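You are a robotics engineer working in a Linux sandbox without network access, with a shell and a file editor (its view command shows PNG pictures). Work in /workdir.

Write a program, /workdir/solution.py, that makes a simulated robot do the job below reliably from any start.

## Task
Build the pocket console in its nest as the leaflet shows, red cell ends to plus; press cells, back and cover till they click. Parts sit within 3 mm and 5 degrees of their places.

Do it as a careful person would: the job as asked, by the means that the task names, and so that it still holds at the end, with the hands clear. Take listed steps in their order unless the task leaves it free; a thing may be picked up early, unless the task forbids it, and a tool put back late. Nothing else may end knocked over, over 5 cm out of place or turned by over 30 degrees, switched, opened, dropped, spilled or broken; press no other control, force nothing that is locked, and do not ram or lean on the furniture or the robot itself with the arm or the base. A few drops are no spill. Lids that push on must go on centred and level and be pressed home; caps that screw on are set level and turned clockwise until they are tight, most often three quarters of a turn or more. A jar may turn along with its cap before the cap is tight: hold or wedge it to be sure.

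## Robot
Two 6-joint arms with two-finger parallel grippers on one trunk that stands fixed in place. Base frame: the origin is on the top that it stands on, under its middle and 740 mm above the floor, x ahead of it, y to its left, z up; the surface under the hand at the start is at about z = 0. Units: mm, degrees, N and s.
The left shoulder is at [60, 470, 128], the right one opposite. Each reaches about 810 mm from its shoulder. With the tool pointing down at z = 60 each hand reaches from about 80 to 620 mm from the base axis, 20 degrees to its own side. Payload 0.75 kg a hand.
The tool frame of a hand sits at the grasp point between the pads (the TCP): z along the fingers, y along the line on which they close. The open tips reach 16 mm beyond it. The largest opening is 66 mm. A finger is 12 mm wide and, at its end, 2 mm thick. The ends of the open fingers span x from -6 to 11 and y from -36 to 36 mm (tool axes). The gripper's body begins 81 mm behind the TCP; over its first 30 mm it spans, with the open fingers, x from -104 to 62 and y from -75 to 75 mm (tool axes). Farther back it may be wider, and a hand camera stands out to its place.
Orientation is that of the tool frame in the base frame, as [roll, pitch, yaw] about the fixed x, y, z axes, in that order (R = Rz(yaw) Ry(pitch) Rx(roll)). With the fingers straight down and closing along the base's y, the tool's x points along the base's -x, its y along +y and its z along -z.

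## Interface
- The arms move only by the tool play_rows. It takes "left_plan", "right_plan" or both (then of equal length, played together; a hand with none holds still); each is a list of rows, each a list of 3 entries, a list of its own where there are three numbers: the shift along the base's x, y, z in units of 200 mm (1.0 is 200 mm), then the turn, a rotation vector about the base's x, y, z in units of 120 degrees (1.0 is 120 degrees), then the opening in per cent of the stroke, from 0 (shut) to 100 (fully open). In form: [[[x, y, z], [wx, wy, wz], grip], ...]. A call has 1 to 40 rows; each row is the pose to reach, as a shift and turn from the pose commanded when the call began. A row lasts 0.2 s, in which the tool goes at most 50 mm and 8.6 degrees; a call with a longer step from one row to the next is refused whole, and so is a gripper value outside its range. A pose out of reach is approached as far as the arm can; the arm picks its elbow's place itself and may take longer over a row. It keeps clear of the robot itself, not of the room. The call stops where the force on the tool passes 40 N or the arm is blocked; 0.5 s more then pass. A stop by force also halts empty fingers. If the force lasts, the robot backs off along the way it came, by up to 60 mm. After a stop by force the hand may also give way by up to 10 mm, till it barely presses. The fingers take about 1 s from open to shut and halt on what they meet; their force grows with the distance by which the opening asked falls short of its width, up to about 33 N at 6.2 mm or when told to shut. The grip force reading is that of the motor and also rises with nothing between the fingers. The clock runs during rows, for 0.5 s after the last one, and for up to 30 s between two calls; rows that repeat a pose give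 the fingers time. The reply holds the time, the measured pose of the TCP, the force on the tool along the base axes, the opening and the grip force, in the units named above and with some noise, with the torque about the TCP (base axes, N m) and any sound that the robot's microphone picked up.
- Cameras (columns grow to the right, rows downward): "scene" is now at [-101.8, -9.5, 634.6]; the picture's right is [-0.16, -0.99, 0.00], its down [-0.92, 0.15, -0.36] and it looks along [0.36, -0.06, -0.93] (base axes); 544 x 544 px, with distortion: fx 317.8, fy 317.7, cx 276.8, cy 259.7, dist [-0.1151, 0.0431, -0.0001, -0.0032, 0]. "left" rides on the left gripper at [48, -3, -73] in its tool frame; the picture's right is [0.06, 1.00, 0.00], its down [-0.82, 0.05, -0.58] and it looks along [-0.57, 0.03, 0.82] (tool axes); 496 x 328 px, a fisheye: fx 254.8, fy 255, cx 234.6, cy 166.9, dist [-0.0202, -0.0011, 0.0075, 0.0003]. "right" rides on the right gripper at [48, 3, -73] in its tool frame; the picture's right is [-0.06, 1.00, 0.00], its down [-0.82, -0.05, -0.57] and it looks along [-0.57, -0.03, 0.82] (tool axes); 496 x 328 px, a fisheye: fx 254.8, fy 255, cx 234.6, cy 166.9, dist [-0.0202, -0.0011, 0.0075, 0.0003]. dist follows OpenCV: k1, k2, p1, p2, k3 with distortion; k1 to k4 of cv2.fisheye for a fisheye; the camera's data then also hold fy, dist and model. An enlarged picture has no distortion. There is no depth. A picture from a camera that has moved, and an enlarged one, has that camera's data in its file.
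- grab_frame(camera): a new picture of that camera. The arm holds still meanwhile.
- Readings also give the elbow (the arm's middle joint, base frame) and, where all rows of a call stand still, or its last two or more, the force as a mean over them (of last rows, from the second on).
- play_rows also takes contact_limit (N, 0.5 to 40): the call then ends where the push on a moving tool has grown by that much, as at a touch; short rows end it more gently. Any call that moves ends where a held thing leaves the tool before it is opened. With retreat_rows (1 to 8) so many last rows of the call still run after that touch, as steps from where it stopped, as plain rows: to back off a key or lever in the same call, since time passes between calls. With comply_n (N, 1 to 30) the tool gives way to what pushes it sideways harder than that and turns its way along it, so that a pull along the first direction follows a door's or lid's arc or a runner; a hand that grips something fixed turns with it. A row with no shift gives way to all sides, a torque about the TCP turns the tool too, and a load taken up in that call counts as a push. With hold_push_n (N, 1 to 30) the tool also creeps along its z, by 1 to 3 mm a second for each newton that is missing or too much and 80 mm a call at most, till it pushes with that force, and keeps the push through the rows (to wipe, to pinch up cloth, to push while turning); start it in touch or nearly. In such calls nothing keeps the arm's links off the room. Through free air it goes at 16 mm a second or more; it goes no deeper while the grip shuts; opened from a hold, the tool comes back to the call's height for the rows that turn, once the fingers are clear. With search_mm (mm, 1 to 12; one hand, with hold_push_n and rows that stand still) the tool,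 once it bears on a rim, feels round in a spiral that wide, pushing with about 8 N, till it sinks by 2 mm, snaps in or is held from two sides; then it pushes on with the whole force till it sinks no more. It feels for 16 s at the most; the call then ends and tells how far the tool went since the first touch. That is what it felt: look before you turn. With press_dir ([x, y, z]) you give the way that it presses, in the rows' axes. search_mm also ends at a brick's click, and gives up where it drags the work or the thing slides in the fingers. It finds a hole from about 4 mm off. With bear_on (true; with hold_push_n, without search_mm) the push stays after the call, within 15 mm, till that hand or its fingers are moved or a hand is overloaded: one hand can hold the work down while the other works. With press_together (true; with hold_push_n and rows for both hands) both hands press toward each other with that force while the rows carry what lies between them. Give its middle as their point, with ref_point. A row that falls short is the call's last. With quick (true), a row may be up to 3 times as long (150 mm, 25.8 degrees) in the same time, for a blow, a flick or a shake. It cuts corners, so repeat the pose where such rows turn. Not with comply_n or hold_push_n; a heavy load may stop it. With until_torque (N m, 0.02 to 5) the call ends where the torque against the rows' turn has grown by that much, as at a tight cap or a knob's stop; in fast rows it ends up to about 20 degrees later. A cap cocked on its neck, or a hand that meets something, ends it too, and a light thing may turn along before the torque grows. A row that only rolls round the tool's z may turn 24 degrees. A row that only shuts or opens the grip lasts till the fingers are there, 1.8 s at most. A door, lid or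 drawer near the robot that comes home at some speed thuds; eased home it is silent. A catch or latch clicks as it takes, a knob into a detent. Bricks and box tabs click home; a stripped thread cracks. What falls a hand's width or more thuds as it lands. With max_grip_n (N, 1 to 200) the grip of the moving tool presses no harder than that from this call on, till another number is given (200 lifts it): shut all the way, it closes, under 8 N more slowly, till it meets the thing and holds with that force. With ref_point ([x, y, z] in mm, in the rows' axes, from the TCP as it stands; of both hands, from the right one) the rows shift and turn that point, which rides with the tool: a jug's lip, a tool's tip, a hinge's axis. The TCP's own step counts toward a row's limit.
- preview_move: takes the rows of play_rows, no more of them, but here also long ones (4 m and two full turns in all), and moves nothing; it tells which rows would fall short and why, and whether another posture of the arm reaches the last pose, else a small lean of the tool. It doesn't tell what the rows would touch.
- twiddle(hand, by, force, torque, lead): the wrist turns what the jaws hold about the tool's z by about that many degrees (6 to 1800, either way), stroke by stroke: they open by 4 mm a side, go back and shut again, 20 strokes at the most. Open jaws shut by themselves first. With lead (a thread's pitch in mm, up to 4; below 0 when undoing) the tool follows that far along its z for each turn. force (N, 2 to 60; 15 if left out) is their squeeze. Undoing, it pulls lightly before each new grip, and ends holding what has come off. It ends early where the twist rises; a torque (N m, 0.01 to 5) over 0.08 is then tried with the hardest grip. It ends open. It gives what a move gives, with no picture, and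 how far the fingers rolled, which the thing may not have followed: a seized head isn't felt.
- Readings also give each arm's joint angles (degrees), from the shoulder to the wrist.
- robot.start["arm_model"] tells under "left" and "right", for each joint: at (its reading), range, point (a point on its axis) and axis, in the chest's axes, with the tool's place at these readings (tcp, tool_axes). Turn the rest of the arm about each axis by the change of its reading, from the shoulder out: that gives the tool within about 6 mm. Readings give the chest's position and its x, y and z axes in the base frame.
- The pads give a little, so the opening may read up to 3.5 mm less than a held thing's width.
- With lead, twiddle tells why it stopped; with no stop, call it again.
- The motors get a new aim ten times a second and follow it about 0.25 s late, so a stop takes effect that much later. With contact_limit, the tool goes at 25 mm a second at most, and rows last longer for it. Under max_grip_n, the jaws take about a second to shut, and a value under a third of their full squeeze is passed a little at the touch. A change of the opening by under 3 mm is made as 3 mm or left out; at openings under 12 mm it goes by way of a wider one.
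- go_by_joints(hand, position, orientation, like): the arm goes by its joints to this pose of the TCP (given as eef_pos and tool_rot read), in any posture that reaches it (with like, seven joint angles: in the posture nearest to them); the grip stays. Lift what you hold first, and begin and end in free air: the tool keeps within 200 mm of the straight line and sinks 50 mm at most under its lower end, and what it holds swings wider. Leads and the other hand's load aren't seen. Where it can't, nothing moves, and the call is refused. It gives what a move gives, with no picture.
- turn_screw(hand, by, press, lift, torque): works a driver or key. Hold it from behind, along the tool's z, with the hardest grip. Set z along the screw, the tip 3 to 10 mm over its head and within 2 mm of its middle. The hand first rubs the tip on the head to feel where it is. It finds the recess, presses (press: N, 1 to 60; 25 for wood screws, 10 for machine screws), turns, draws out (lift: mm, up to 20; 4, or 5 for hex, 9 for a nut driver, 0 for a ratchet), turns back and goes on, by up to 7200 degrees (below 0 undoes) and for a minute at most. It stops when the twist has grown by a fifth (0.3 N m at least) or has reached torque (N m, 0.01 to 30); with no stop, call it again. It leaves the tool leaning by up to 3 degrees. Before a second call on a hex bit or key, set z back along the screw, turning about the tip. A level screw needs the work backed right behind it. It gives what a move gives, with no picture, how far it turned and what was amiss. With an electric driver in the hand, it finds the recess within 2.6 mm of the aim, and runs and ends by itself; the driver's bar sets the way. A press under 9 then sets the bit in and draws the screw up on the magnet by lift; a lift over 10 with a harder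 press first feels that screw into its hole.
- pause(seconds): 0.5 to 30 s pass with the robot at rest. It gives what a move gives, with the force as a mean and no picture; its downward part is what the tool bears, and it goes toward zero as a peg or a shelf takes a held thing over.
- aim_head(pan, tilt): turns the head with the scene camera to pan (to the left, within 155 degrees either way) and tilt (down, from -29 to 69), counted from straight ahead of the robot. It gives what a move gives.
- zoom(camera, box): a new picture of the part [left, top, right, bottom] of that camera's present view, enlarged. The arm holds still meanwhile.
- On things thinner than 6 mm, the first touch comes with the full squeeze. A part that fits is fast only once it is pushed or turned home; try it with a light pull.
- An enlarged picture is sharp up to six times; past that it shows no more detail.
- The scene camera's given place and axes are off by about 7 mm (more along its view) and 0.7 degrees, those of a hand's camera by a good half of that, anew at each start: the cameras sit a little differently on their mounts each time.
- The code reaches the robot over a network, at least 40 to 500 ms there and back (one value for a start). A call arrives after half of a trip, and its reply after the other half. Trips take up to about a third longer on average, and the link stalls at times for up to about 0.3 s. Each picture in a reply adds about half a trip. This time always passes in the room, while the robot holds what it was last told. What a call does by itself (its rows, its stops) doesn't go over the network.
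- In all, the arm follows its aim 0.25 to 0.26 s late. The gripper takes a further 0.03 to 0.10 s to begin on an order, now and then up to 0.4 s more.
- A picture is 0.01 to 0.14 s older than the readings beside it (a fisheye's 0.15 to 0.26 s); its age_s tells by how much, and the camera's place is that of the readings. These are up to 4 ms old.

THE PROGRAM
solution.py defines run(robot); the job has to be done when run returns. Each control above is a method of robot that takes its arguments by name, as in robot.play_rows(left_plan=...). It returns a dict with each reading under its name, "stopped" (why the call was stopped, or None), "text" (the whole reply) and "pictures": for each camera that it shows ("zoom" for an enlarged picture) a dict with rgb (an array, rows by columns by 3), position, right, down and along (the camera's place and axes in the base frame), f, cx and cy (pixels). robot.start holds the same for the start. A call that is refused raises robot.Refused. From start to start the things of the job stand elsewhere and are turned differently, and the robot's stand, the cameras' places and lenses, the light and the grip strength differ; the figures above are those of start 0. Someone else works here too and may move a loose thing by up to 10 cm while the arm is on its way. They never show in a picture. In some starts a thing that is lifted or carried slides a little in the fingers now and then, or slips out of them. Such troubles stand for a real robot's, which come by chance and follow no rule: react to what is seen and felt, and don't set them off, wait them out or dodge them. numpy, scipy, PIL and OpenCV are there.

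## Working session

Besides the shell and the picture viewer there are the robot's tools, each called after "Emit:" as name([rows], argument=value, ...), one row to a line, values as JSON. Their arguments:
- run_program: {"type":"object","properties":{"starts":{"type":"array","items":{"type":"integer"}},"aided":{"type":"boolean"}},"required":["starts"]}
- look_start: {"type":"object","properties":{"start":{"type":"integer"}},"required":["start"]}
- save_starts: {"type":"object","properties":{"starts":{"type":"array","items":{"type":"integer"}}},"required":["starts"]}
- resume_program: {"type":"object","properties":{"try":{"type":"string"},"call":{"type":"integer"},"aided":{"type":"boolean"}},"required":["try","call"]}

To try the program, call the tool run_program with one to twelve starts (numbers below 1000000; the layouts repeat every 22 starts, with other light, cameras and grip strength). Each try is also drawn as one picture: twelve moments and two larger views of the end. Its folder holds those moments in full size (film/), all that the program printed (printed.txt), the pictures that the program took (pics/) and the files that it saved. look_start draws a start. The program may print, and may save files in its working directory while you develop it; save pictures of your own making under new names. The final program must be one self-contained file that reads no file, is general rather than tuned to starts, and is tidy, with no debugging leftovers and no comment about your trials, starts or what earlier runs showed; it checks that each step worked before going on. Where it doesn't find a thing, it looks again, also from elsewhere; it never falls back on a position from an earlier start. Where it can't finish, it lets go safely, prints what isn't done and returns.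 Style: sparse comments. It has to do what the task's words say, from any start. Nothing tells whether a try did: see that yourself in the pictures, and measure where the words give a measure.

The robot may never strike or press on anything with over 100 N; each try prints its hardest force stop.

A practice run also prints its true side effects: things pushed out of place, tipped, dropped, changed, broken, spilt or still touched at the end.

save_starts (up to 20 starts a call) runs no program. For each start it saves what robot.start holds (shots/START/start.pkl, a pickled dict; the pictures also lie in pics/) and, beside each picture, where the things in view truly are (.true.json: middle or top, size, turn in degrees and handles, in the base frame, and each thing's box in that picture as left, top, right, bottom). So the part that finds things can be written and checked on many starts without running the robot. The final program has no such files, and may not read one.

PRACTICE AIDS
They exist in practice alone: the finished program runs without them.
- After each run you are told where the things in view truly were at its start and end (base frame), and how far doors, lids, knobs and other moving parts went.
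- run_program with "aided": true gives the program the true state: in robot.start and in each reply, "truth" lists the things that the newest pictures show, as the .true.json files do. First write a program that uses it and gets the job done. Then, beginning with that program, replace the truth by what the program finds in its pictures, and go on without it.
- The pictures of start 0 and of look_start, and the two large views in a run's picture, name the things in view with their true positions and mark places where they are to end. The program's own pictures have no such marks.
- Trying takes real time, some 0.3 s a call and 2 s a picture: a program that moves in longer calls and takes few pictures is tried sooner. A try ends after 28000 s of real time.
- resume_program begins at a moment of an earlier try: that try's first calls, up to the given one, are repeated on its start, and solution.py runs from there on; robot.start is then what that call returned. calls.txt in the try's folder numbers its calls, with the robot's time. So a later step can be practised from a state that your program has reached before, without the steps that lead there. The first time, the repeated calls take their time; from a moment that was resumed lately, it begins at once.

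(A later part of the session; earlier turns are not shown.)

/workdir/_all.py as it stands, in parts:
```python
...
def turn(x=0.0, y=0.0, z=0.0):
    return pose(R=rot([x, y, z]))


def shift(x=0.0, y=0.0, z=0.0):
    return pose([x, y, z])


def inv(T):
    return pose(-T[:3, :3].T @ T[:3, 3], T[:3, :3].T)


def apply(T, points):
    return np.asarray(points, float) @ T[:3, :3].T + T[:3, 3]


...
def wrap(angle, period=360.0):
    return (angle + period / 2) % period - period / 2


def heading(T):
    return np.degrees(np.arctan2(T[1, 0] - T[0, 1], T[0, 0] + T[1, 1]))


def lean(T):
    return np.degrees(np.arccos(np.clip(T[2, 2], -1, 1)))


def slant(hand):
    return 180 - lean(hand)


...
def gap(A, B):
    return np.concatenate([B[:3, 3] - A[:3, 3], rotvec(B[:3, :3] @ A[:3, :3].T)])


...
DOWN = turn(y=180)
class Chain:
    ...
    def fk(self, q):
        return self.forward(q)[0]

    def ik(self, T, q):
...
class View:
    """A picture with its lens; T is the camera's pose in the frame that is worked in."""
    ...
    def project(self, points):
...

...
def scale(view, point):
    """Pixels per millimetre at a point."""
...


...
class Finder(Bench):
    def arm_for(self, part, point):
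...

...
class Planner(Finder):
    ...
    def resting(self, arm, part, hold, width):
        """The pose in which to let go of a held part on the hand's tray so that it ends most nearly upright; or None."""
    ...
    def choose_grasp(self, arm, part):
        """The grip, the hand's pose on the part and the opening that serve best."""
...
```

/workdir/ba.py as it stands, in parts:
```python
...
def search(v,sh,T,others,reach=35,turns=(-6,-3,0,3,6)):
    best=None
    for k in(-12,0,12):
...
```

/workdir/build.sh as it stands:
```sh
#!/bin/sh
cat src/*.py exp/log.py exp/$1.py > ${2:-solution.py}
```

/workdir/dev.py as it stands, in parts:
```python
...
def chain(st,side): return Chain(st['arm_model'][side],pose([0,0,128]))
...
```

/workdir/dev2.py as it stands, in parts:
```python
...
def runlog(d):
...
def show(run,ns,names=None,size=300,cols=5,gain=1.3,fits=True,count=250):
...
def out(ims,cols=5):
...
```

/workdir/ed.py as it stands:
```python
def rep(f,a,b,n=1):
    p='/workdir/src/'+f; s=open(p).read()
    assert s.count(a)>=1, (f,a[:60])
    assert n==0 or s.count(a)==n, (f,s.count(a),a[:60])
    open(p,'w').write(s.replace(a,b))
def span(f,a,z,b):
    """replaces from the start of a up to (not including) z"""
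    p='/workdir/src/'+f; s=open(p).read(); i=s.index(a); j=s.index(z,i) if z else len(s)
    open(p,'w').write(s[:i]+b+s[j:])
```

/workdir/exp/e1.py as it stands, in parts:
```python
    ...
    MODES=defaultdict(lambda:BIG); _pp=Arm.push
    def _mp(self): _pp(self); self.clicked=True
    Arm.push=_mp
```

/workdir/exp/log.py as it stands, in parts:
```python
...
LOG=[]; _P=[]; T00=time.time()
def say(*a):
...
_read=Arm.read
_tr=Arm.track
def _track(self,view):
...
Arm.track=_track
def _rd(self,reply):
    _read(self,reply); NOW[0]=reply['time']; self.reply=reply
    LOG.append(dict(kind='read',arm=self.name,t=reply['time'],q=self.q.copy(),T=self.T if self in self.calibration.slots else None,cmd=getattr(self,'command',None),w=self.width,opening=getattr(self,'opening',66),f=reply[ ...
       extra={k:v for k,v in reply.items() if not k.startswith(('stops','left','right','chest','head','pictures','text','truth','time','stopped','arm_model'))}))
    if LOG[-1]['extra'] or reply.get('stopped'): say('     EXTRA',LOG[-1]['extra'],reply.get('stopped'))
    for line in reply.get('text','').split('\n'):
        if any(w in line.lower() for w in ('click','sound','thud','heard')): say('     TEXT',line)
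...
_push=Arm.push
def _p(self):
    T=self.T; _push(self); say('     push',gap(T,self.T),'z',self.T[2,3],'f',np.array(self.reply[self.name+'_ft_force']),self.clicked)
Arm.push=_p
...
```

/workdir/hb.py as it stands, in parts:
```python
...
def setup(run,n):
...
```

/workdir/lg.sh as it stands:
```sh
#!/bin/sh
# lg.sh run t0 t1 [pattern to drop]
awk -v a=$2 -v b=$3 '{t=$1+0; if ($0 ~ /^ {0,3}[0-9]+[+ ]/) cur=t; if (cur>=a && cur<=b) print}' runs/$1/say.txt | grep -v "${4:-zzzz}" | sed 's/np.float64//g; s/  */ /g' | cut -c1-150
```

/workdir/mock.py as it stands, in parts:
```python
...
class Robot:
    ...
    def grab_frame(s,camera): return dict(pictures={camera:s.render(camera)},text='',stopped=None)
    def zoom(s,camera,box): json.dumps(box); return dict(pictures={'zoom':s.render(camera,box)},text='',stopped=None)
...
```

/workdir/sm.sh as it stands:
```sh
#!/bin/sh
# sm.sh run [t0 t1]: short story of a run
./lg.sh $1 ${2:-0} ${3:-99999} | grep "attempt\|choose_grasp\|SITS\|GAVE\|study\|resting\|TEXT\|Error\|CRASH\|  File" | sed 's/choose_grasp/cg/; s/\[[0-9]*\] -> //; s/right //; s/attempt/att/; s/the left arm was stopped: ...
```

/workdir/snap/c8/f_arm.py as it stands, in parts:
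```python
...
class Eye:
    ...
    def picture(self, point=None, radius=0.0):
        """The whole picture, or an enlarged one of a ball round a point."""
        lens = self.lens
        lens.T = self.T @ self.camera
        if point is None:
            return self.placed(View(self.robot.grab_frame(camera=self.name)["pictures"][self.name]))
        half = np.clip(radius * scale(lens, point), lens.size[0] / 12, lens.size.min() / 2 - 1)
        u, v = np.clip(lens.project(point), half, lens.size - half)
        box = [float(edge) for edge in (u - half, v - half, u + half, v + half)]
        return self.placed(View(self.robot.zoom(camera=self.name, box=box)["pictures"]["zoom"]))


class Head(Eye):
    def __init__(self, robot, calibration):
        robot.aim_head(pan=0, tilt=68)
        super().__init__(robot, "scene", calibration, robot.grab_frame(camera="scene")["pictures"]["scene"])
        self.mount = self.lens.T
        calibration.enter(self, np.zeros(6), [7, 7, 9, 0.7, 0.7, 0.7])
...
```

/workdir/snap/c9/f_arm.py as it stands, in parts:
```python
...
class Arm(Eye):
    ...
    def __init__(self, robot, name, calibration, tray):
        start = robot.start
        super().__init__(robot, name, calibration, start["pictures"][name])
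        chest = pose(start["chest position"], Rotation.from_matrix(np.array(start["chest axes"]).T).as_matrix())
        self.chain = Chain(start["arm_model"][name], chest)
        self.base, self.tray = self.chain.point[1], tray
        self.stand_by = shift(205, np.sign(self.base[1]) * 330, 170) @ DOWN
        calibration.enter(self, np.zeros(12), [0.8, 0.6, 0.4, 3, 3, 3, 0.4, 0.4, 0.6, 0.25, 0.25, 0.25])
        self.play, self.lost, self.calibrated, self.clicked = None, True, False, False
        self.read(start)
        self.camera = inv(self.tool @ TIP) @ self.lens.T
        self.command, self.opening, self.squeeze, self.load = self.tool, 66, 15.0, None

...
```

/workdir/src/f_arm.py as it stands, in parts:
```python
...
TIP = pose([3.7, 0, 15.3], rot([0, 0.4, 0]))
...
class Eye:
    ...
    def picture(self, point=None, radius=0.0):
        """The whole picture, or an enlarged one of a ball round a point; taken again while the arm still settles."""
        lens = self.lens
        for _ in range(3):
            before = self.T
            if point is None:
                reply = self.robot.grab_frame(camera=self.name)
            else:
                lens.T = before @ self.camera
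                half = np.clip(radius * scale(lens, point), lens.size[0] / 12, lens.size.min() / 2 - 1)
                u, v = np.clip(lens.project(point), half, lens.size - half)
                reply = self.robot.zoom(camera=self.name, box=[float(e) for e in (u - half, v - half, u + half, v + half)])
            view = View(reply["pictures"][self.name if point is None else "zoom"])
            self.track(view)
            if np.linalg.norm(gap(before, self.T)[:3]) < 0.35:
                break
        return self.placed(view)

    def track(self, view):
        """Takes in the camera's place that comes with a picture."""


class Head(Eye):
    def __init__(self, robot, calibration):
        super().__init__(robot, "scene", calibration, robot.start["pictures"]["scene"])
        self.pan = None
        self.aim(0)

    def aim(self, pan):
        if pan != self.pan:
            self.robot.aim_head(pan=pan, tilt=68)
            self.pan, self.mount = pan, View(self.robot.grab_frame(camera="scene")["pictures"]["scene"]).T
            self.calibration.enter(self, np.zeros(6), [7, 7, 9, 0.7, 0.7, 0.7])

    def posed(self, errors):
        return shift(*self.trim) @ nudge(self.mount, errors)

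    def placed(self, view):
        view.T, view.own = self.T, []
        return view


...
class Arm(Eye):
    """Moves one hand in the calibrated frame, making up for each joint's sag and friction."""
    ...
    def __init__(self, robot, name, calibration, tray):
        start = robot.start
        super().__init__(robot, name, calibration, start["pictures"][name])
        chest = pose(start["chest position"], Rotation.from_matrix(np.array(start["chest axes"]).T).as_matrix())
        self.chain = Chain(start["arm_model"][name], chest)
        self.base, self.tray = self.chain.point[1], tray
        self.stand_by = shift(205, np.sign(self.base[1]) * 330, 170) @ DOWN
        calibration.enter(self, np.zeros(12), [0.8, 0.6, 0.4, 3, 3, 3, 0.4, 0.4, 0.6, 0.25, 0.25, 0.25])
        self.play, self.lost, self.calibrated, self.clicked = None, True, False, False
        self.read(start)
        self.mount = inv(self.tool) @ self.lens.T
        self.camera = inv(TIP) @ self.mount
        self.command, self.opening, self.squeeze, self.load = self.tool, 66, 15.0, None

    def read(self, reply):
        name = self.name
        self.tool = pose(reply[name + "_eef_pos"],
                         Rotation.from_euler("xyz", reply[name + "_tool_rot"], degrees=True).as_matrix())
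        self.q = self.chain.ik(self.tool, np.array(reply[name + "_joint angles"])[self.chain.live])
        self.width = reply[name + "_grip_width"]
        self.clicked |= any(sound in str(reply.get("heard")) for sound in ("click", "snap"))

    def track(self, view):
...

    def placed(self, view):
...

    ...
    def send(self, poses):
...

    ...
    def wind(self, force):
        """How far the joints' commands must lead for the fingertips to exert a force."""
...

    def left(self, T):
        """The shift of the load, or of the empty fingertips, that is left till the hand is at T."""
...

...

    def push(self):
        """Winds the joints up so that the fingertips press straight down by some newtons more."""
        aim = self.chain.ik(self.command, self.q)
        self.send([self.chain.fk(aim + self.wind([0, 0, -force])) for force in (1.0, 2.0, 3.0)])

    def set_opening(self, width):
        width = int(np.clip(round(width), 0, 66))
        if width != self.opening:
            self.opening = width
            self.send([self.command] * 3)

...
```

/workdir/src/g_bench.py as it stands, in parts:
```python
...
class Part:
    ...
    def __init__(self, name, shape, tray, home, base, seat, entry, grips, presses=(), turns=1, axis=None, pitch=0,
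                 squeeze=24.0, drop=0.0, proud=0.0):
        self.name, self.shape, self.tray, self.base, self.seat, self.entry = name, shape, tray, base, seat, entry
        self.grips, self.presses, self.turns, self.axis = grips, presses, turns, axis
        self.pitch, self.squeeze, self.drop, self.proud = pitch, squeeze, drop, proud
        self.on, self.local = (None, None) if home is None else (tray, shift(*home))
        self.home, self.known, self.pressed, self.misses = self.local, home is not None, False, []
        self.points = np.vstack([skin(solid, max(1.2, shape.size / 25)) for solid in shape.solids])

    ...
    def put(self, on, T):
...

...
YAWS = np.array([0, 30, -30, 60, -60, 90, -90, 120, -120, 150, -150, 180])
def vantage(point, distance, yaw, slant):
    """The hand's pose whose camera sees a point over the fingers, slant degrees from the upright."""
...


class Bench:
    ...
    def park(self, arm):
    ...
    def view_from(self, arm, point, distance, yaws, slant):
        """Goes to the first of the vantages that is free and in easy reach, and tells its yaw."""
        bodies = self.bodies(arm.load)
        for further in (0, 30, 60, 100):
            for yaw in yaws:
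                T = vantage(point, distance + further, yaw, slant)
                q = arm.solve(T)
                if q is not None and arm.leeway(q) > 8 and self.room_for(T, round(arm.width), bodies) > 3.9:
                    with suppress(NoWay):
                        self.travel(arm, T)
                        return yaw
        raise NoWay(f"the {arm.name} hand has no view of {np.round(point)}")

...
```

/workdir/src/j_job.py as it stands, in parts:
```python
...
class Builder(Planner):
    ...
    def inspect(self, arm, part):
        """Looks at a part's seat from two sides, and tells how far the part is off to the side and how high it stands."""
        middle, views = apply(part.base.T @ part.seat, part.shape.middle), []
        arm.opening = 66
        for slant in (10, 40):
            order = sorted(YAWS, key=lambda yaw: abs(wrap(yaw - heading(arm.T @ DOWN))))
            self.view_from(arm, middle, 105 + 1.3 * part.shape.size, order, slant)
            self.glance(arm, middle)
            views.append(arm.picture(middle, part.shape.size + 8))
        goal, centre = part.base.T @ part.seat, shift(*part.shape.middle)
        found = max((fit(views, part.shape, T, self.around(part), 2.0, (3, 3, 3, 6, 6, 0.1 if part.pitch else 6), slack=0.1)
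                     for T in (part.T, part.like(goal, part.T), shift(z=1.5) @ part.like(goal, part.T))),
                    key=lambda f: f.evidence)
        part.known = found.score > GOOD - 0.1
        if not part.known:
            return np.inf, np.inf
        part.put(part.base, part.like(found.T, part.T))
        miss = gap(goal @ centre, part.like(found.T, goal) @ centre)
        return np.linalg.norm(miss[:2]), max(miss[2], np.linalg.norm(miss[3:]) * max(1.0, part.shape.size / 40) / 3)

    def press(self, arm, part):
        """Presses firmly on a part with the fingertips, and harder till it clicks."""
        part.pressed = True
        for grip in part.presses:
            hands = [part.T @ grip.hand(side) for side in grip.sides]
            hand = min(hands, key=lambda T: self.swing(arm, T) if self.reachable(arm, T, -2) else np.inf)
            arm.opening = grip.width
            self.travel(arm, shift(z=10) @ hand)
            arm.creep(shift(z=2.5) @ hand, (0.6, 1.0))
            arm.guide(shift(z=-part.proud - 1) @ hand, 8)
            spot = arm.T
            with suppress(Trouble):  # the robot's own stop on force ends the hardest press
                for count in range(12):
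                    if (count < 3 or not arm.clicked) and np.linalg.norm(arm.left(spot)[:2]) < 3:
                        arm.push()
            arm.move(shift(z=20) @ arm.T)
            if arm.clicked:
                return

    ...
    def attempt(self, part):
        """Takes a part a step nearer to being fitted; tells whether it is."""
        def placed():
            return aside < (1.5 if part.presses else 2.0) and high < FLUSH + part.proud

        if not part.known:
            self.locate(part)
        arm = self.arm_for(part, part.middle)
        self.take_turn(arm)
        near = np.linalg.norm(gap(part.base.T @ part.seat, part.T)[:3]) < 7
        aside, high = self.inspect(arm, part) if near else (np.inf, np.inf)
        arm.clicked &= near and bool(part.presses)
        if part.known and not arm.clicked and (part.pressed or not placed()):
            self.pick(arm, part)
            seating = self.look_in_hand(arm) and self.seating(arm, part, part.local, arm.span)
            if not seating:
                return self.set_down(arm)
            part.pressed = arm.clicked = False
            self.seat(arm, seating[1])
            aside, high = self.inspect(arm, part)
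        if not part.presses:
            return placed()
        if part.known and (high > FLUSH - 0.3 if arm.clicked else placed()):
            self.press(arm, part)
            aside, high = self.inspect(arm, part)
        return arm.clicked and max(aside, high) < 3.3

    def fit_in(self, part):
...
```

```bash
cd /workdir && cat > e.py <<'E'
from ed import *
span('f_arm.py','''        """The whole picture, or an enlarged one''','class Head(','''        """The whole picture, or an enlarged one of a ball round a point."""
        self.settle()
        if point is None:
            return self.placed(View(self.robot.grab_frame(camera=self.name)["pictures"][self.name]))
        lens = self.lens
        lens.T = self.T @ self.camera
        half = np.clip(radius * scale(lens, point), lens.size[0] / 12, lens.size.min() / 2 - 1)
        u, v = np.clip(lens.project(point), half, lens.size - half)
        reply = self.robot.zoom(camera=self.name, box=[float(e) for e in (u - half, v - half, u + half, v + half)])
        return self.placed(View(reply["pictures"]["zoom"]))

    def settle(self):
        """Waits till the camera has come to rest."""


''')
rep('f_arm.py','''        self.mount = inv(self.tool) @ self.lens.T
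        self.camera = inv(TIP) @ self.mount
''','''        self.camera = inv(self.tool @ TIP) @ self.lens.T
''')
rep('f_arm.py','''    def track(self, view):
        self.tool = view.T @ inv(self.mount)
        self.q = self.chain.ik(self.tool, self.q)
''','''    def settle(self):
        for _ in range(3):
            if not self.still:
                before = self.T
                self.send([self.command])
                self.still = np.linalg.norm(gap(before, self.T)[:3]) < 0.35
''')
rep('f_arm.py','''        self.width = reply[name + "_grip_width"]
''','''        self.width, self.still = reply[name + "_grip_width"], False
''')
s=open('exp/log.py').read()
a=s.index("_tr=Arm.track"); z=s.index("def _rd(")
s=s[:a]+'''_se=Arm.settle
def _settle(self):
    T0=self.T; n0=len(LOG); _se(self); d=gap(T0,self.T)
    if np.linalg.norm(d[:3])>0.35: say('     DRIFT',d,len(LOG)-n0)
Arm.settle=_settle
'''+s[z:]
open('exp/log.py','w').write(s)
E
python e.py; for s in 23 26 38 24; do echo == $s; ./sm.sh 023_start$s | sed -n '/cg left board/,$p' | head -24; done
```

```text
== 23
1668+0 #310 cg left board (grip49.4/7 <13.0 0.0 5.5 l180> 57)
1718 #322 SITS board [0.8 1.4] [ 0.3 0.7 -0.3 -0.2 -2.3 -0.2] 0.65 
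1632+86 #322 att board True
1718+0 #322 cg left far cell (grip10/0 <0.0 0.0 -2.0 l180> 18)
1790 #336 SITS far cell [1.2 1.4] [ 0.4 -1.2 1. -4.3 0. -0.1] 0.79 
 TEXT heard: snap
1816 #340 SITS far cell [0.6 4.1] [-0.5 -0.3 4.1 -3.7 0. 0.2] 0.78 C
1718+98 #340 att far cell False
1821 #344 SITS far cell [0.7 3.5] [-0.6 -0.3 3.5 -3.4 0. 0.7] 0.71 C
1850 #348 SITS far cell [0.7 2.4] [-0.6 -0.4 2.4 0.7 -0. 0.4] 0.67 C
1816+34 #348 att far cell True
1850+0 #348 cg left near cell (grip10/0 <0.0 0.0 -2.0 l180> 18)
1933 #362 SITS near cell [0.8 4.3] [ 0.7 -0.1 4.3 -7.9 0.1 -0.3] 0.85 
1966 #366 SITS near cell [0.6 3.3] [-0.1 0.6 3.3 -5.8 0. -0.5] 0.81 
1850+115#366 att near cell False
1972 #370 SITS near cell [0.1 3.3] [ 0.1 0.1 3.3 -5.7 0. -0.2] 0.79 
1972+0 #370 cg left near cell (grip10/0 <0.0 0.0 -2.0 l180> 18)
1966+32 #376 att near cell !! the board is not made out
2001+0 #376 resting left near cell <43.8 186.0 14.8 l2>
 TEXT heard: snap
2038+21 #386 study near cell [ 43.46 183.6 18.25] False
2075+22 #398 study near cell [ 65.66 185.84 10.62] False
2097+36 #404 study near cell [ 58.46 149.84 10.62] False
2133+34 #410 study near cell [121.25 -91.48 20.16] False
== 26
1662+0 #268 cg left board (grip49.4/7 <13.0 0.0 5.5 l180> 57)
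1740 #281 SITS board [0.9 0.5] [ 0.1 0.9 0.4 -0.5 -0.7 -0.1] 0.82 
1624+116#281 att board True
1740+0 #281 cg left far cell (grip10/0 <0.0 -0.3 -2.0 l170> 18)
1833 #295 SITS far cell [0.3 4.6] [ 0.3 -0.1 4.6 11.3 0. 0.1] 0.89 
1872 #299 SITS far cell [0.2 3.5] [ 0.2 0.1 3.5 9.4 0. -0.2] 0.96 
1740+132#299 att far cell False
1880 #303 SITS far cell [0.2 3.6] [ 0.2 0. 3.6 9.8 0. -0.2] 0.87 
1880+0 #303 cg left far cell (grip10/0 <0.0 0.0 -2.0 l180> 18)
1872+40 #309 att far cell !! the board is not made out
1918+0 #309 resting left far cell <73.0 143.2 14.9 l0>
 TEXT heard: snap
1957+19 #319 study far cell [ 72.99 142.19 19.04] False
1991+22 #331 study far cell [ 49.67 137.85 10.59] False
2012+34 #337 study far cell [ 53.27 164.25 10.59] False
2046+45 #343 study far cell [ 66.26 108.03 19.81] False
2091+0 #343 study far cell [60.26 79.23 19.81] !! the left hand has no view of [60. 79. 20.]
2133+20 #352 study far cell [131.8 27.49 10.38] False
2169+13 #359 study far cell [225.75 185.6 10.34] False
2212+14 #367 study far cell [134.77 -78.19 9.85] False
2240+0 #368 study far cell [13.84 6.96 9.84] !! the left hand has no view of [14. 7. 10.]
2247+15 #375 study far cell [168.84 -48.04 9.84] False
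2284+21 #382 study far cell [151.59 18.25 9.86] False
2336+4 #386 study far cell [ 160.28 -173.81 9.81] False
== 38
2008+0 #311 cg left board (grip49.4/7 <13.0 0.0 5.5 l180> 57)
2067 #323 SITS board [1.1 0.2] [ 0.6 1. 0.2 -0.1 -0.1 0. ] 0.81 
1968+99 #323 att board True
2067+0 #323 cg left far cell (grip10/0 <0.0 0.0 -2.0 l180> 18)
2142 #337 SITS far cell [0.9 2.7] [ 0.8 -0.5 2.7 -4.4 0.1 0.1] 0.93 
 TEXT heard: snap
2171 #341 SITS far cell [1.1 0.3] [ 0.9 -0.6 0.2 -0.8 0. 0.2] 0.73 C
2067+104#341 att far cell True
2171+0 #341 cg left near cell (grip10/0 <0.0 0.0 -2.0 l180> 18)
2248 #355 SITS near cell [0.6 4.1] [ 0.5 0.3 4.1 -7.4 0.1 0.1] 0.94 
2286 #359 SITS near cell [0.8 2.1] [ 0.3 0.7 1.9 -6.3 0.1 -0.2] 0.77 
2171+114#359 att near cell False
2294 #363 SITS near cell [0.7 2.4] [-0.2 0.7 2.4 -6.4 0. -0.3] 0.81 
2294+0 #363 cg left near cell (grip10/0 <0.0 0.0 -2.0 l180> 18)
2286+34 #369 att near cell !! the board is not made out
2324+0 #369 resting left near cell <59.4 179.6 13.6 l0>
 TEXT heard: snap
2361+23 #379 study near cell [ 59.13 178.46 16.63] False
2401+24 #391 study near cell [ 90.69 191.79 9.61] False
2424+32 #397 study near cell [ 75.09 284.19 9.61] False
2456+36 #403 study near cell [125.86 -81.47 19.13] False
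2493+30 #409 study near cell [ 135.46 -105.47 19.13] False
2555+16 #418 study near cell [246.21 262.84 9.79] False
2585+13 #425 study near cell [223.76 260.94 9.75] False
== 24
1569+0 #288 cg left board (grip49.4/7 <13.0 0.0 5.5 l180> 57)
1621 #300 SITS board [1.1 0.4] [ 0.8 0.8 0.2 0. -0.7 -0.2] 0.83 
1532+89 #300 att board True
1621+0 #300 cg left far cell (grip10/0 <0.0 0.0 -2.0 l180> 18)
 TEXT heard: snap
1700 #314 SITS far cell [0.6 1.5] [-0.4 -0.5 1.5 -1.4 -0. -0.1] 0.89 C
1621+79 #314 att far cell True
1700+0 #314 cg left near cell (grip10/0 <0.0 -0.3 -2.0 l170> 18)
1793 #328 SITS near cell [0.6 8.4] [-0.5 -0.3 8.4 -8.6 -0. -0.3] 0.64 
1700+93 #328 att near cell False
1793+0 #328 cg left near cell (grip10/0 <0.0 0.0 -2.0 l180> 18)
1793+15 #330 att near cell !! the near cell was not gripped
1815+20 #339 study near cell [158.05 -28.23 49.23] True
1854 #343 SITS near cell [4.4 4.3] [ -1. -4.3 4.3 -12.1 -0. -2.2] 0.86 
1854+0 #343 cg left near cell (grip10/0 <0.0 0.0 -2.0 l180> 18)
1925 #357 SITS near cell [1.2 3.8] [-0.1 1.2 3.8 -8.1 -0. -0.2] 0.95 
 TEXT heard: snap
1962 #361 SITS near cell [1.7 0.6] [0.1 1.7 0.6 0.3 0. 0.2] 0.93 C
1815+146#361 att near cell True
1962+0 #361 cg left back (grip57.8/10 <0.0 0.0 8.0 l180> 66)
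2027 #374 SITS back [1.1 1.5] [-0.1 -1. 1.5 0. -0.5 -0. ] 0.96 
 TEXT heard: snap
2052 #378 SITS back [0.7 0.5] [ 0.2 -0.6 0.5 0.1 -0.5 0.2] 0.98 C
1962+90 #378 att back True
```

```bash
cd /workdir && for r in runs/020_* runs/021_* runs/022_*; do o=$(grep "SITS.*cell" $r/say.txt | sed 's/  */ /g; s/^ //; s/ #[0-9]* SITS//; s/ cell//; s/\[[^]]*\] //' | awk '{printf "%s | ", $0}' | cut -c1-330); [ -n "$o" ] && echo "${r#runs/}: $o"; done
```

```text
020_start13: 190 far 2.06 [0.71, 0.77] | 226 far 1.75 [0.7, 0.76] | 234 far 1.71 [0.8, 0.78] | 272 far 1.81 [0.8, 0.82] | 313 far 2.32 [0.75, 0.78] | 414 near 0.34 [0.89, 0.92] | 444 near 0.2 [0.86, 0.84] | 
020_start5: 148 far 0.89 [0.94, 0.81] | 210 near 0.12 [0.93, 0.93] | 
020_start7: 299 far 0.36 [0.9, 0.89] | 358 near 0.73 [0.83, 0.73] | 
021_start1: 1015 far 1.32 [0.87, 0.88] | 1089 near 0.08 [0.83, 0.94] | 
021_start11: 2190 far 2.19 [0.93, 0.93] | 2217 far 3.7 [0.62, 0.58] | 2224 far 3.45 [0.58, 0.6] | 2232 far 3.55 [0.6, 0.77] | 2239 far 3.83 [0.6, 0.77] | 2247 far 3.57 [0.56, 0.51] | 2333 near 3.68 [0.95, 0.95] | 2375 near inf [0.48, 0.51] | 2417 near 0.4 [0.78, 0.79] | 2464 near 0.13 [0.53, 0.54] | 2472 near 0.3 [0.69, 0.71] | 
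021_start16: 1898 far 0.74 [0.92, 0.92] | 1967 near 4.35 [0.78, 0.54] | 2000 near 0.25 [0.51, 0.89] | 
021_start2: 824 far 0.15 [0.83, 0.84] | 924 near 0.45 [0.87, 0.88] | 
021_start5: 152 far 1.01 [0.93, 0.91] | 221 near 0.19 [0.78, 0.78] | 
021_start7: 176 far 1.57 [0.81, 0.87] | 260 near 1.18 [0.81, 0.87] | 
022_start10: 940 far [ 0.2 -0.4 -0. -1. -0. -0.3] 0.92 C | 1002 near [ 0.7 -0.2 0.9 -2.2 -0. 0. ] 0.89 C | 
022_start11: 1138 far [ 0.1 0.2 1.1 0. -0. 0.3] 0.95  | 1173 far [-0.7 1.7 1.7 -0. 0. 0.6] 0.83 C | 1255 near [ 0.5 -0.3 1.1 -0.1 0. -0.1] 0.94 C | 
022_start12: 1498 far [ 0.2 0.6 3. -1.1 -0. -0.3] 0.96  | 1536 far [-0.2 1.5 2.7 -1.4 -0. -0.7] 0.78 C | 1631 near [ 0.8 -1.1 1.6 -5. -0.1 0. ] 0.89  | 1666 near [ 0.1 -0.5 0.1 -0.1 -0. -0. ] 0.63 C | 
022_start13: 1185 far [ 0.3 -0.1 -0.6 -0.2 -0. 0. ] 0.93 C | 1260 near [ 0.4 0.1 1.3 -0.6 -0. -0.3] 0.92 C | 
022_start14: 1007 far [ 0.6 -0.1 2.9 -0.2 0. 0.2] 0.87  | 1036 far [-0.7 1.4 4.3 -0.4 0. 0.2] 0.78 C | 1042 far [-0.4 1.3 2.6 -0.5 0. 0. ] 0.68 C | 1072 far [-0.6 1.5 3.7 -0.5 0. 0.2] 0.77 C | 1078 far [-0.1 1.3 2. -0.8 0. -0.2] 0.72 C | 1107 far [-0.4 1.1 2.7 -0.6 0. 0.1] 0.72 C | 1199 near [ 0.6 -0.2 4.2 -2.4 0. -0.1] 0.92  | 1233 near [ 0
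022_start15: 1145 far [ 0.3 -0.1 -0.2 -1.3 -0. 0.1] 0.93 C | 1231 near [ 0.9 -0.6 -0.3 -0.4 0. 0.1] 0.76 C | 
022_start17: 1139 far [ 0.3 -0.1 3.5 -1. 0. 0.2] 0.95  | 1167 far [-1. 1.6 2.9 -0.2 -0. 0.2] 0.82 C | 1252 near [ 0.3 -0.3 1. -3.6 0. 0.2] 0.8 C | 
022_start5: 1143 far [ 0.4 -0.3 0.3 -1.6 0. 0.1] 0.92 C | 1205 near [ 0.6 0.6 2.3 0.4 -0. 0.2] 0.94  | 1239 near [ 0.3 0.2 0.1 0. -0. 0.2] 0.89 C | 
022_start6: 993 far [ 0.4 -0.5 2.8 -0.6 -0. 0.1] 0.93  | 1029 far [ 0.3 -0.1 0.3 0.3 0. 0.3] 0.78 C | 1126 near [ 1. 0.1 1.3 -0.8 -0. -0. ] 0.89 C | 
022_start7: 960 far [-0. -0.8 -0.6 -1.3 -0. 0.6] 0.92 C | 1027 near [ 0.6 -0.3 0.6 -2. -0. -0.1] 0.91  | 1055 near [ 0.3 0.8 0.2 -0.2 -0. -0.3] 0.76 C | 
```

```bash
cd /workdir && ./lg.sh 022_start14 975 1080 "creep\|align\|EXTRA" | cut -c1-130; cat > t2.py <<'E'
exec(open('dev2.py').read())
import re
L=runlog('022_start14')
ns=[int(re.search(r'#(\d+)',l).group(1)) for l in open('runs/022_start14/say.txt') if 'SITS far' in l]
print(ns)
ims=show(L,[ns[0]-2,ns[0],ns[1]-2,ns[1]],size=380,fits=False)+show(L,[ns[0]-2,ns[0],ns[1]-2,ns[1]],size=380)
out(ims,4)
E
python t2.py
```

```text
 979 #210 obs left face 0.84 220 [ 0.32 0.12 0.15 -0.31 -0.19 0.09] [-0.08 -0.17 -0.23]
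 in hand #212 True [0.88, 0.8] [-0.02 -0. 0.04 -0. -0.11 -0.16] at [ 0.23 0.07 -2.16] hold z -2.04 w 9.2
 979+13 #212 guide <182.9 -29.2 37.8 l179> [11] -> 2.24 [-0.29 0.05 -2.24] [0.4 0.1 0.2]
 992+9 #212 let_go left board [7] -> None
1003 #213 obs left face 0.84 158 [-0.21 0.03 0.07 -0.11 -0.17 -0.3 ] [ 0.07 -0.14 -0.21]
1007 #215 obs left face 0.8 118 [-0.34 0.38 -1.44 -0.44 -0.02 -0.37] [ 0.24 -0.35 0.91]
1007 #216 SITS far cell [0.6 2.9] [ 0.6 -0.1 2.9 -0.2 0. 0.2] 0.87 
 TEXT heard: snap
1018+7 #216 guide <183.6 -29.0 42.3 l179> [7] -> 5.24 [-0.57 0.28 -5.24] [0.3 0. 0.1]
 push [-0. -0. -0. 0. 0. -0.] z 47.58 f [ 0.2 -1. 10. ] True
 push [ 0.02 -0.1 -0.01 0. -0.1 -0. ] z 47.58 f [ 3. -8.8 15.9] True
 push [-0. 0.25 -0.01 0.2 0. -0. ] z 47.57 f [-4.1 11.7 13.2] True
1007+25 #216 press left far cell [18] -> None
1033 #217 obs left face 0.78 168 [-0.07 0.04 0.32 0.07 0.26 -0.21] [ 0.09 -0.1 0.46]
1036 #219 obs left face 0.7 133 [ 0.77 -0.33 0.24 0.28 0.3 0.17] [-0.33 0.17 0.17]
1036 #220 SITS far cell [1.5 4.3] [-0.7 1.4 4.3 -0.4 0. 0.2] 0.78 C
1040 #221 obs left face 0.8 165 [-0.41 0.05 -0.12 -0.25 0.28 -0.21] [0.02 0.01 0.25]
1042 #223 obs left face 0.74 132 [ 0.46 -0.25 0.14 0.03 0.22 0.03] [-0.25 0.15 0.09]
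1042 #224 SITS far cell [1.4 2.6] [-0.4 1.3 2.6 -0.5 0. 0. ] 0.68 C
1054+8 #224 guide <182.8 -27.7 41.9 l179> [7] -> 5.08 [-0.24 -0.25 -5.08] [0.6 0.1 0.1]
 push [ 0. 0.18 0.01 -0.1 -0. 0. ] z 47.03 f [ 3.2 -13.6 15.7] True
 push [-0.08 0. -0.01 0. -0.1 -0. ] z 47.02 f [ 2.3 -9.5 18.6] True
 push [ 0. 0.08 -0.09 -0.1 -0. 0. ] z 46.93 f [ 0.9 -2.2 20.4] True
1042+25 #224 press left far cell [20] -> None
1069 #225 obs left face 0.81 167 [-0.27 0.26 -0.12 0.1 0.4 -0.12] [-0.02 -0.04 0.17]
1072 #227 obs left face 0.71 131 [ 0.25 -0.12 0.35 0.04 0.3 0.07] [-0.15 0.05 -0.14]
1072 #228 SITS far cell [1.6 3.7] [-0.6 1.5 3.7 -0.5 0. 0.2] 0.77 C
1036+36 #228 attempt far cell [24] -> False
1076 #229 obs left face 0.8 167 [-0.16 0.28 -0.49 -0.04 0.24 -0.12] [-0.01 -0.12 0.28]
1078 #231 obs left face 0.72 135 [ 0.14 -0.1 0.03 0.09 0.23 0.03] [-0.1 -0. 0.19]
1078 #232 SITS far cell [1.3 2. ] [-0.1 1.3 2. -0.8 0. -0.2] 0.72 C
1078+24 #232 press left far cell [19] -> None
1072+35 #236 attempt far cell [23] -> True
 WALL 1890 cpu 114
[216, 220, 224, 228, 232, 236]
```

View /workdir/v/a.png

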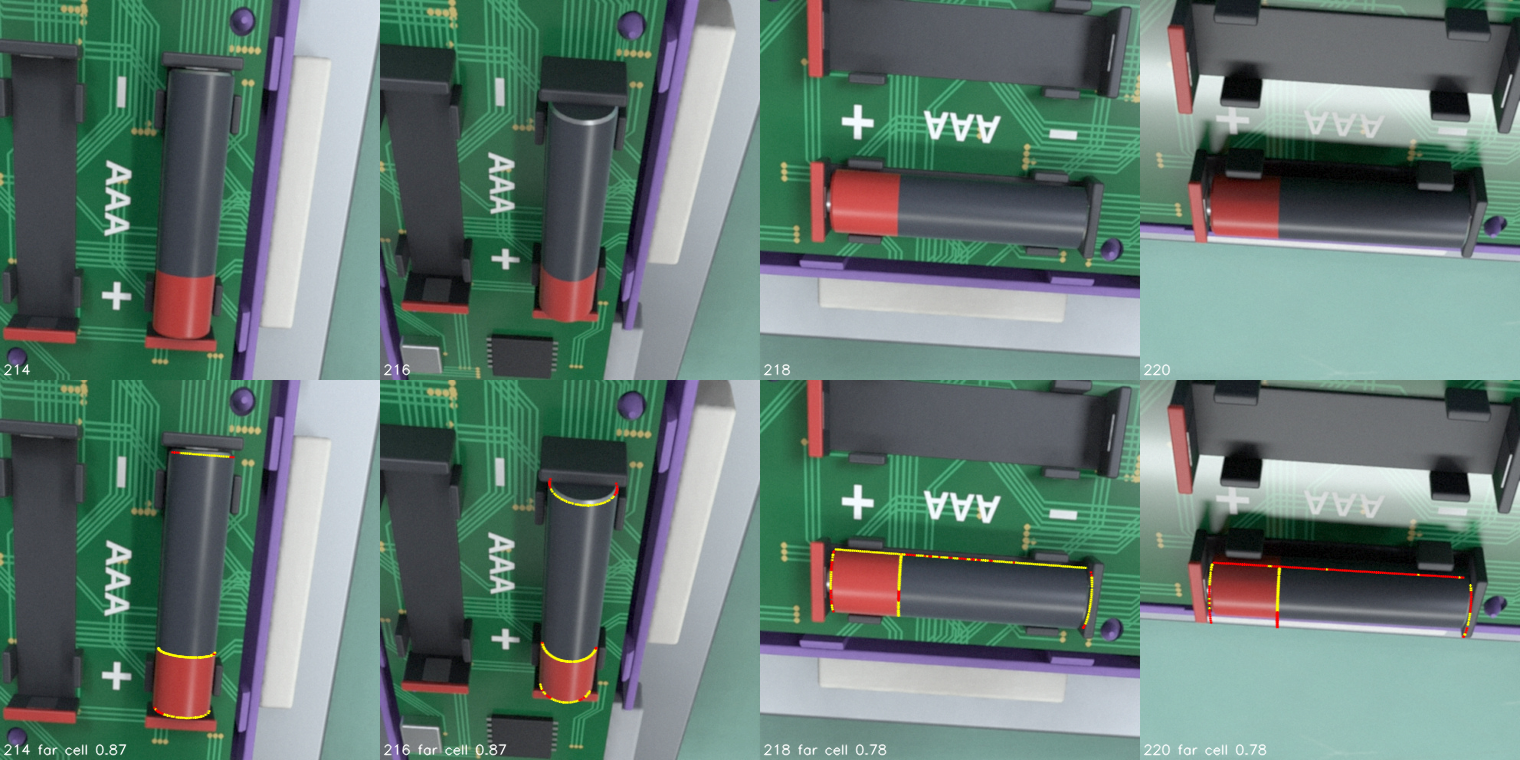

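```bash
cd /workdir && echo == 30; ./sm.sh 023_start30 | head -24;  echo == 3; ./sm.sh 023_start3 | head -40; echo == 41; ./sm.sh 023_start41 | sed -n '/cg orange/,$p' | head -24
```

```text
== 30
 10+55 #25 study cross key [ 130.39 -281.16 9.89] True
 76+17 #37 study orange key [ 96.51 -181.28 8.46] True
 103+25 #49 study teal key [ 70.89 -306.61 8.42] True
 141+16 #61 study speaker [ 131.79 -178.67 8.57] True
 156+0 #61 cg speaker (grip12/6.7 <0.2 -0.2 5.4 l170> 20)
 156+20 #63 att speaker !! the fingers did not get round the speaker
 183+17 #72 study speaker [ 132.03 -177.08 10.97] True
 199+0 #72 cg speaker (grip12/6.7 <0.2 -0.1 5.4 l170> 20)
 183+40 #74 att speaker !! the fingers did not get round the speaker
 228+17 #83 study speaker [ 131.74 -178.39 10.26] True
 245+0 #83 cg speaker (grip12/6.7 <0.0 0.0 5.4 l180> 20)
 228+41 #85 att speaker !! the fingers did not get round the speaker
 275+18 #94 study speaker [ 131.26 -180. 9.88] True
 293+0 #94 cg speaker (grip12/6.7 <0.0 0.0 5.4 l180> 20)
 275+37 #96 att speaker !! the fingers did not get round the speaker
 318+18 #105 study speaker [ 130.53 -179.81 6.62] True
 337+0 #105 cg speaker (grip12/6.7 <0.0 0.0 5.4 l180> 20)
 318+49 #107 att speaker !! the fingers did not get round the speaker
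 375+16 #116 study speaker [ 130.11 -181.63 6.57] True
 392+0 #116 cg speaker (grip12/6.7 <0.0 0.0 5.4 l180> 20)
 375+36 #118 att speaker !! the arm was stopped: stopped in row 2 (right hand): the force on the tool pas
 420+18 #127 study speaker [ 128.49 -180.35 6.58] True
 438+0 #127 cg speaker (grip12/6.7 <0.0 0.0 5.4 l180> 20)
 420+53 #129 att speaker !! the fingers did not get round the speaker
== 3
 9+58 #25 study cross key [ 205.82 -282.87 10.03] True
 79+19 #37 study orange key [ 79.17 -186.34 9.34] True
 108+19 #49 study teal key [ 178.27 -155.85 19.71] True
 138+26 #61 study speaker [ 101.96 -345.53 9.37] True
 164+0 #61 cg speaker (grip12/6.7 <-0.2 0.1 5.4 l170> 20)
 164+14 #63 att speaker !! the speaker is not where it was
 187+28 #72 study speaker [ 103.4 -346.34 7.33] True
 215+0 #72 cg speaker (grip12/6.7 <0.0 0.0 5.4 l180> 20)
 289 #84 SITS speaker [0.1 1. ] [-0.1 0.1 1. -0. 0.3 0. ] 0.98 
 187+103#84 att speaker True
 289+0 #84 cg screen (grip49.5/4.2 <0.0 0.0 2.5 l180> 58)
 353 #96 SITS screen [0.6 0.6] [ 0.1 0.6 0.6 -0.1 -0.3 0. ] 0.8 
 289+64 #96 att screen True
 353+0 #96 resting teal key <114.1 -227.3 3.7 l7>
 353+0 #96 resting teal key <112.4 -227.3 3.9 l10>
 353+0 #96 resting teal key <160.2 -261.4 4.7 l22>
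 353+0 #96 resting teal key <161.9 -256.4 3.2 l0>
 353+0 #96 resting teal key <161.4 -262.1 3.7 l7>
 353+0 #96 cg teal key (grip12.6/8.5 <1.4 0.0 7.7 l120> 21)
 385+0 #100 resting teal key <160.2 -256.5 4.4 l17>
 353+58 #101 att teal key None
 410+22 #107 study teal key [ 162.42 -255.86 10.65] True
 432+0 #107 cg teal key (grip12.6/8.5 <0.0 0.0 6.9 l180> 21)
 500 #119 SITS teal key [0.5 0.7] [ 0.5 -0. 0.7 -0.4 -0.3 0. ] 0.89 
 410+89 #119 att teal key True
 500+0 #119 resting orange key <112.5 -228.5 3.8 l10>
 500+0 #119 resting orange key <160.1 -262.8 4.6 l22>
 500+0 #119 resting orange key <112.5 -228.5 3.8 l10>
 500+0 #119 resting orange key <160.1 -262.8 4.6 l22>
 500+0 #119 resting orange key <160.3 -257.8 4.2 l16>
 500+0 #119 resting orange key <159.9 -263.8 4.6 l22>
 500+0 #119 resting orange key <159.1 -262.2 5.5 l37>
 500+0 #119 resting orange key <111.1 -228.5 4.8 l25>
 500+0 #119 resting orange key <157.6 -263.8 6.4 l52>
 500+0 #119 resting orange key <159.1 -262.2 5.5 l37>
 500+0 #119 cg orange key (grip12.6/8.5 <1.3 -0.4 7.7 l120> 17)
 500+33 #121 att orange key !! the fingers did not get round the orange key
 541+19 #130 study orange key [ 78.52 -185.38 10.06] True
 560+0 #130 resting orange key <160.1 -262.8 4.7 l22>
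 560+0 #130 resting orange key <160.1 -262.8 4.7 l22>
== 41
 707+0 #114 cg orange key (grip12.6/9.6 <0.0 0.0 8.2 l180> 21)
 707+61 #118 att orange key !! the arm was stopped: stopped in row 16 (right hand): the held thing left t
 777+31 #127 study orange key [136.97 -57.65 19.72] False
 826+0 #133 study orange key [ 65.04 -66.7 19.7 ] !! the hand has no view of [ 65. -67. 20.]
 826+34 #139 study orange key [ 232.44 -421.97 9.41] False
 860+38 #145 study orange key [ 246.84 -421.97 9.41] False
 913+25 #152 study orange key [158.08 -39.89 9.61] False
 949+0 #153 study orange key [ 70.04 -67.82 9.59] !! the hand has no view of [ 70. -68. 10.]
 979+0 #156 study orange key [ 70.04 -64.82 9.59] !! the hand has no view of [ 70. -65. 10.]
1011+33 #165 study orange key [ 214.53 -432.15 9.32] False
1156+5 #180 study orange key [144.85 163.89 10.32] False
1171+28 #187 study orange key [116.69 165.62 10.68] False
 777+421#187 att orange key !! the orange key was not found
1216+0 #196 study orange key [ 68.19 -66.72 19.44] !! the hand has no view of [ 68. -67. 19.]
1216+37 #202 study orange key [ 230.48 -422.9 9.24] False
1288+32 #211 study orange key [ 215.92 -432.72 9.2 ] False
1356+25 #220 study orange key [161.2 -40.93 9.39] False
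1392+0 #221 study orange key [ 73.34 -67.83 9.38] !! the hand has no view of [ 73. -68. 9.]
1421+0 #224 study orange key [ 73.34 -65.83 9.38] !! the hand has no view of [ 73. -66. 9.]
1465+22 #234 study orange key [117.98 164.45 10.66] False
1216+284#235 att orange key !! the orange key was not found
1515+0 #244 study orange key [ 68.18 -66.69 19.39] !! the hand has no view of [ 68. -67. 19.]
1515+37 #250 study orange key [ 232.89 -422.9 9.18] False
1587+31 #259 study orange key [ 215.86 -432.77 9.16] False
```

```bash
cd /workdir && cat > e.py <<'E'
from ed import *
span('f_arm.py','    def push(self):','    def set_opening(','''    def push(self, way):
        """Winds the joints up so that the fingertips press that way by some newtons more."""
        aim = self.chain.ik(self.command, self.q)
        self.send([self.chain.fk(aim + self.wind(force * way)) for force in (1.0, 2.0, 3.0)])

''')
rep('j_job.py','''        """Presses firmly on a part with the fingertips, and harder till it clicks."""
        part.pressed = True
''','''        """Presses firmly on a part with the fingertips, and harder till it clicks; a tilted one also toward its low end."""
        part.pressed += 1
        way = np.r_[np.clip(4 * part.T[:2, 2], -0.4, 0.4), -1]
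''')
rep('j_job.py','arm.push()','arm.push(way)')
rep('j_job.py','''(part.pressed or not placed())''','''(part.pressed > 2 or not placed())''')
rep('j_job.py','''            part.pressed = arm.clicked = False
''','''            part.pressed, arm.clicked = 0, False
''')
rep('g_bench.py','home is not None, False, []','home is not None, 0, []')
rep('j_job.py','''        return arm.clicked and max(aside, high) < 3.3
''','''        return arm.clicked and max(aside, high) < 3.3 + (part.pressed > 1)
''')
rep('j_job.py','''            order = sorted(YAWS, key=lambda yaw: abs(wrap(yaw - heading(arm.T @ DOWN))))
''','''            order = sorted(YAWS, key=lambda yaw: (part.axis == 1 and abs(yaw) != 90, abs(wrap(yaw - heading(arm.T @ DOWN)))))
''')
rep('g_bench.py','''        for further in (0, 30, 60, 100):
            for yaw in yaws:
                T = vantage(point, distance + further, yaw, slant)
''','''        for further, steeper in ((0, 0), (30, 0), (60, 0), (0, 20), (30, 20), (30, 35), (100, 0), (60, 35)):
            for yaw in yaws:
                T = vantage(point, distance + further, yaw, min(slant + steeper, 65))
''')
s=open('exp/log.py').read()
s=s.replace("def _p(self):\n    T=self.T; _push(self)","def _p(self,way):\n    T=self.T; _push(self,way)")
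open('exp/log.py','w').write(s)
s=open('exp/e1.py').read()
s=s.replace("def _mp(self): _pp(self)","def _mp(self,way): _pp(self,way)")
open('exp/e1.py','w').write(s)
E
python e.py
cat > t1.py <<'E'
b=setup('023_start41',120); p=b.P['orange key']; arm=b.right; arm.calibrated=b.left.calibrated=True
b.park(b.left); b.park(arm)
for spot in ((72,-68),(62,-40),(90,0),(20,-90),(280,-30),(290,-200),(100,-420)):
  pt=np.r_[spot,6.]; a=b.arm_for(p,pt); res=[]
  for sl in (15,50):
    try: res.append((b.view_from(a,pt,115,YAWS,sl),round(slant(a.T))))
    except Trouble as e: res.append('none')
  b.park(a)
  for yaw in (0,60,120,180,240,300):
    T=shift(*spot,0)@turn(z=yaw)@turn(y=90)@shift(z=-5.5); T=shift(z=-apply(T,p.points)[:,2].min())@T; p.put(b.face,T)
    try:
        g,local,op=b.choose_grasp(a,p); h=p.T@local; r=b.resting(a,p,inv(local),g.width); res.append((g.width,round(slant(h)),None if r is None else round(lean(r))))
    except Trouble as e: res.append('no way')
  print(spot,a.name,res)
E
OMP_NUM_THREADS=1 python mock.py 19 x hb.py 2>&1 | tail -12 | sed 's/np.int64//g'
```

```text
(72, -68) right [((120), 30), ((120), 30), (12.6, 30, 10), (12.6, 21, 25), (12.6, 15, 67), (12.6, 21, 67), (12.6, 21, 25), (12.6, 30, 10)]
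(62, -40) right [((120), 30), ((120), 30), (12.6, 30, 10), (12.6, 30, 40), (12.6, 30, 82), (12.6, 33, 67), (12.6, 30, 52), (12.6, 30, 10)]
(90, 0) right [((150), 30), ((180), 30), (12.6, 30, 10), (12.6, 30, 10), (12.6, 30, 40), (12.6, 30, 82), (12.6, 33, 82), (12.6, 30, 52)]
(20, -90) right [((60), 30), ((120), 30), (12.6, 33, 22), (12.6, 30, 40), (12.6, 33, 67), (12.6, 33, 22), (12.6, 30, 10), (12.6, 33, 22)]
(280, -30) right [((0), 15), ((0), 30), (12.6, 15, 67), (12.6, 30, 52), (12.6, 21, 25), (12.6, 15, 25), (12.6, 33, 22), (12.6, 30, 52)]
(290, -200) right [((0), 30), ((0), 30), (12.6, 15, 67), (12.6, 30, 52), (12.6, 33, 22), (12.6, 30, 10), (12.6, 21, 25), (12.6, 33, 70)]
(100, -420) right [((60), 4), ((-60), 30), 'no way', 'no way', 'no way', 'no way', 'no way', 'no way']
```

```bash
cd /workdir && ./build.sh e1 m.py && (OMP_NUM_THREADS=1 timeout 500 python mock.py 3 m.py 2>&1 | tail -3); ./build.sh e0
```

```text
gave up back the back does not stay in its seat
sim 1070 real 182
board [ 0.2 -5.8  1.7 -0.  -0.   0. ]; far cell [-2.9 14.   0.   0.   0.  89.8]; 
```

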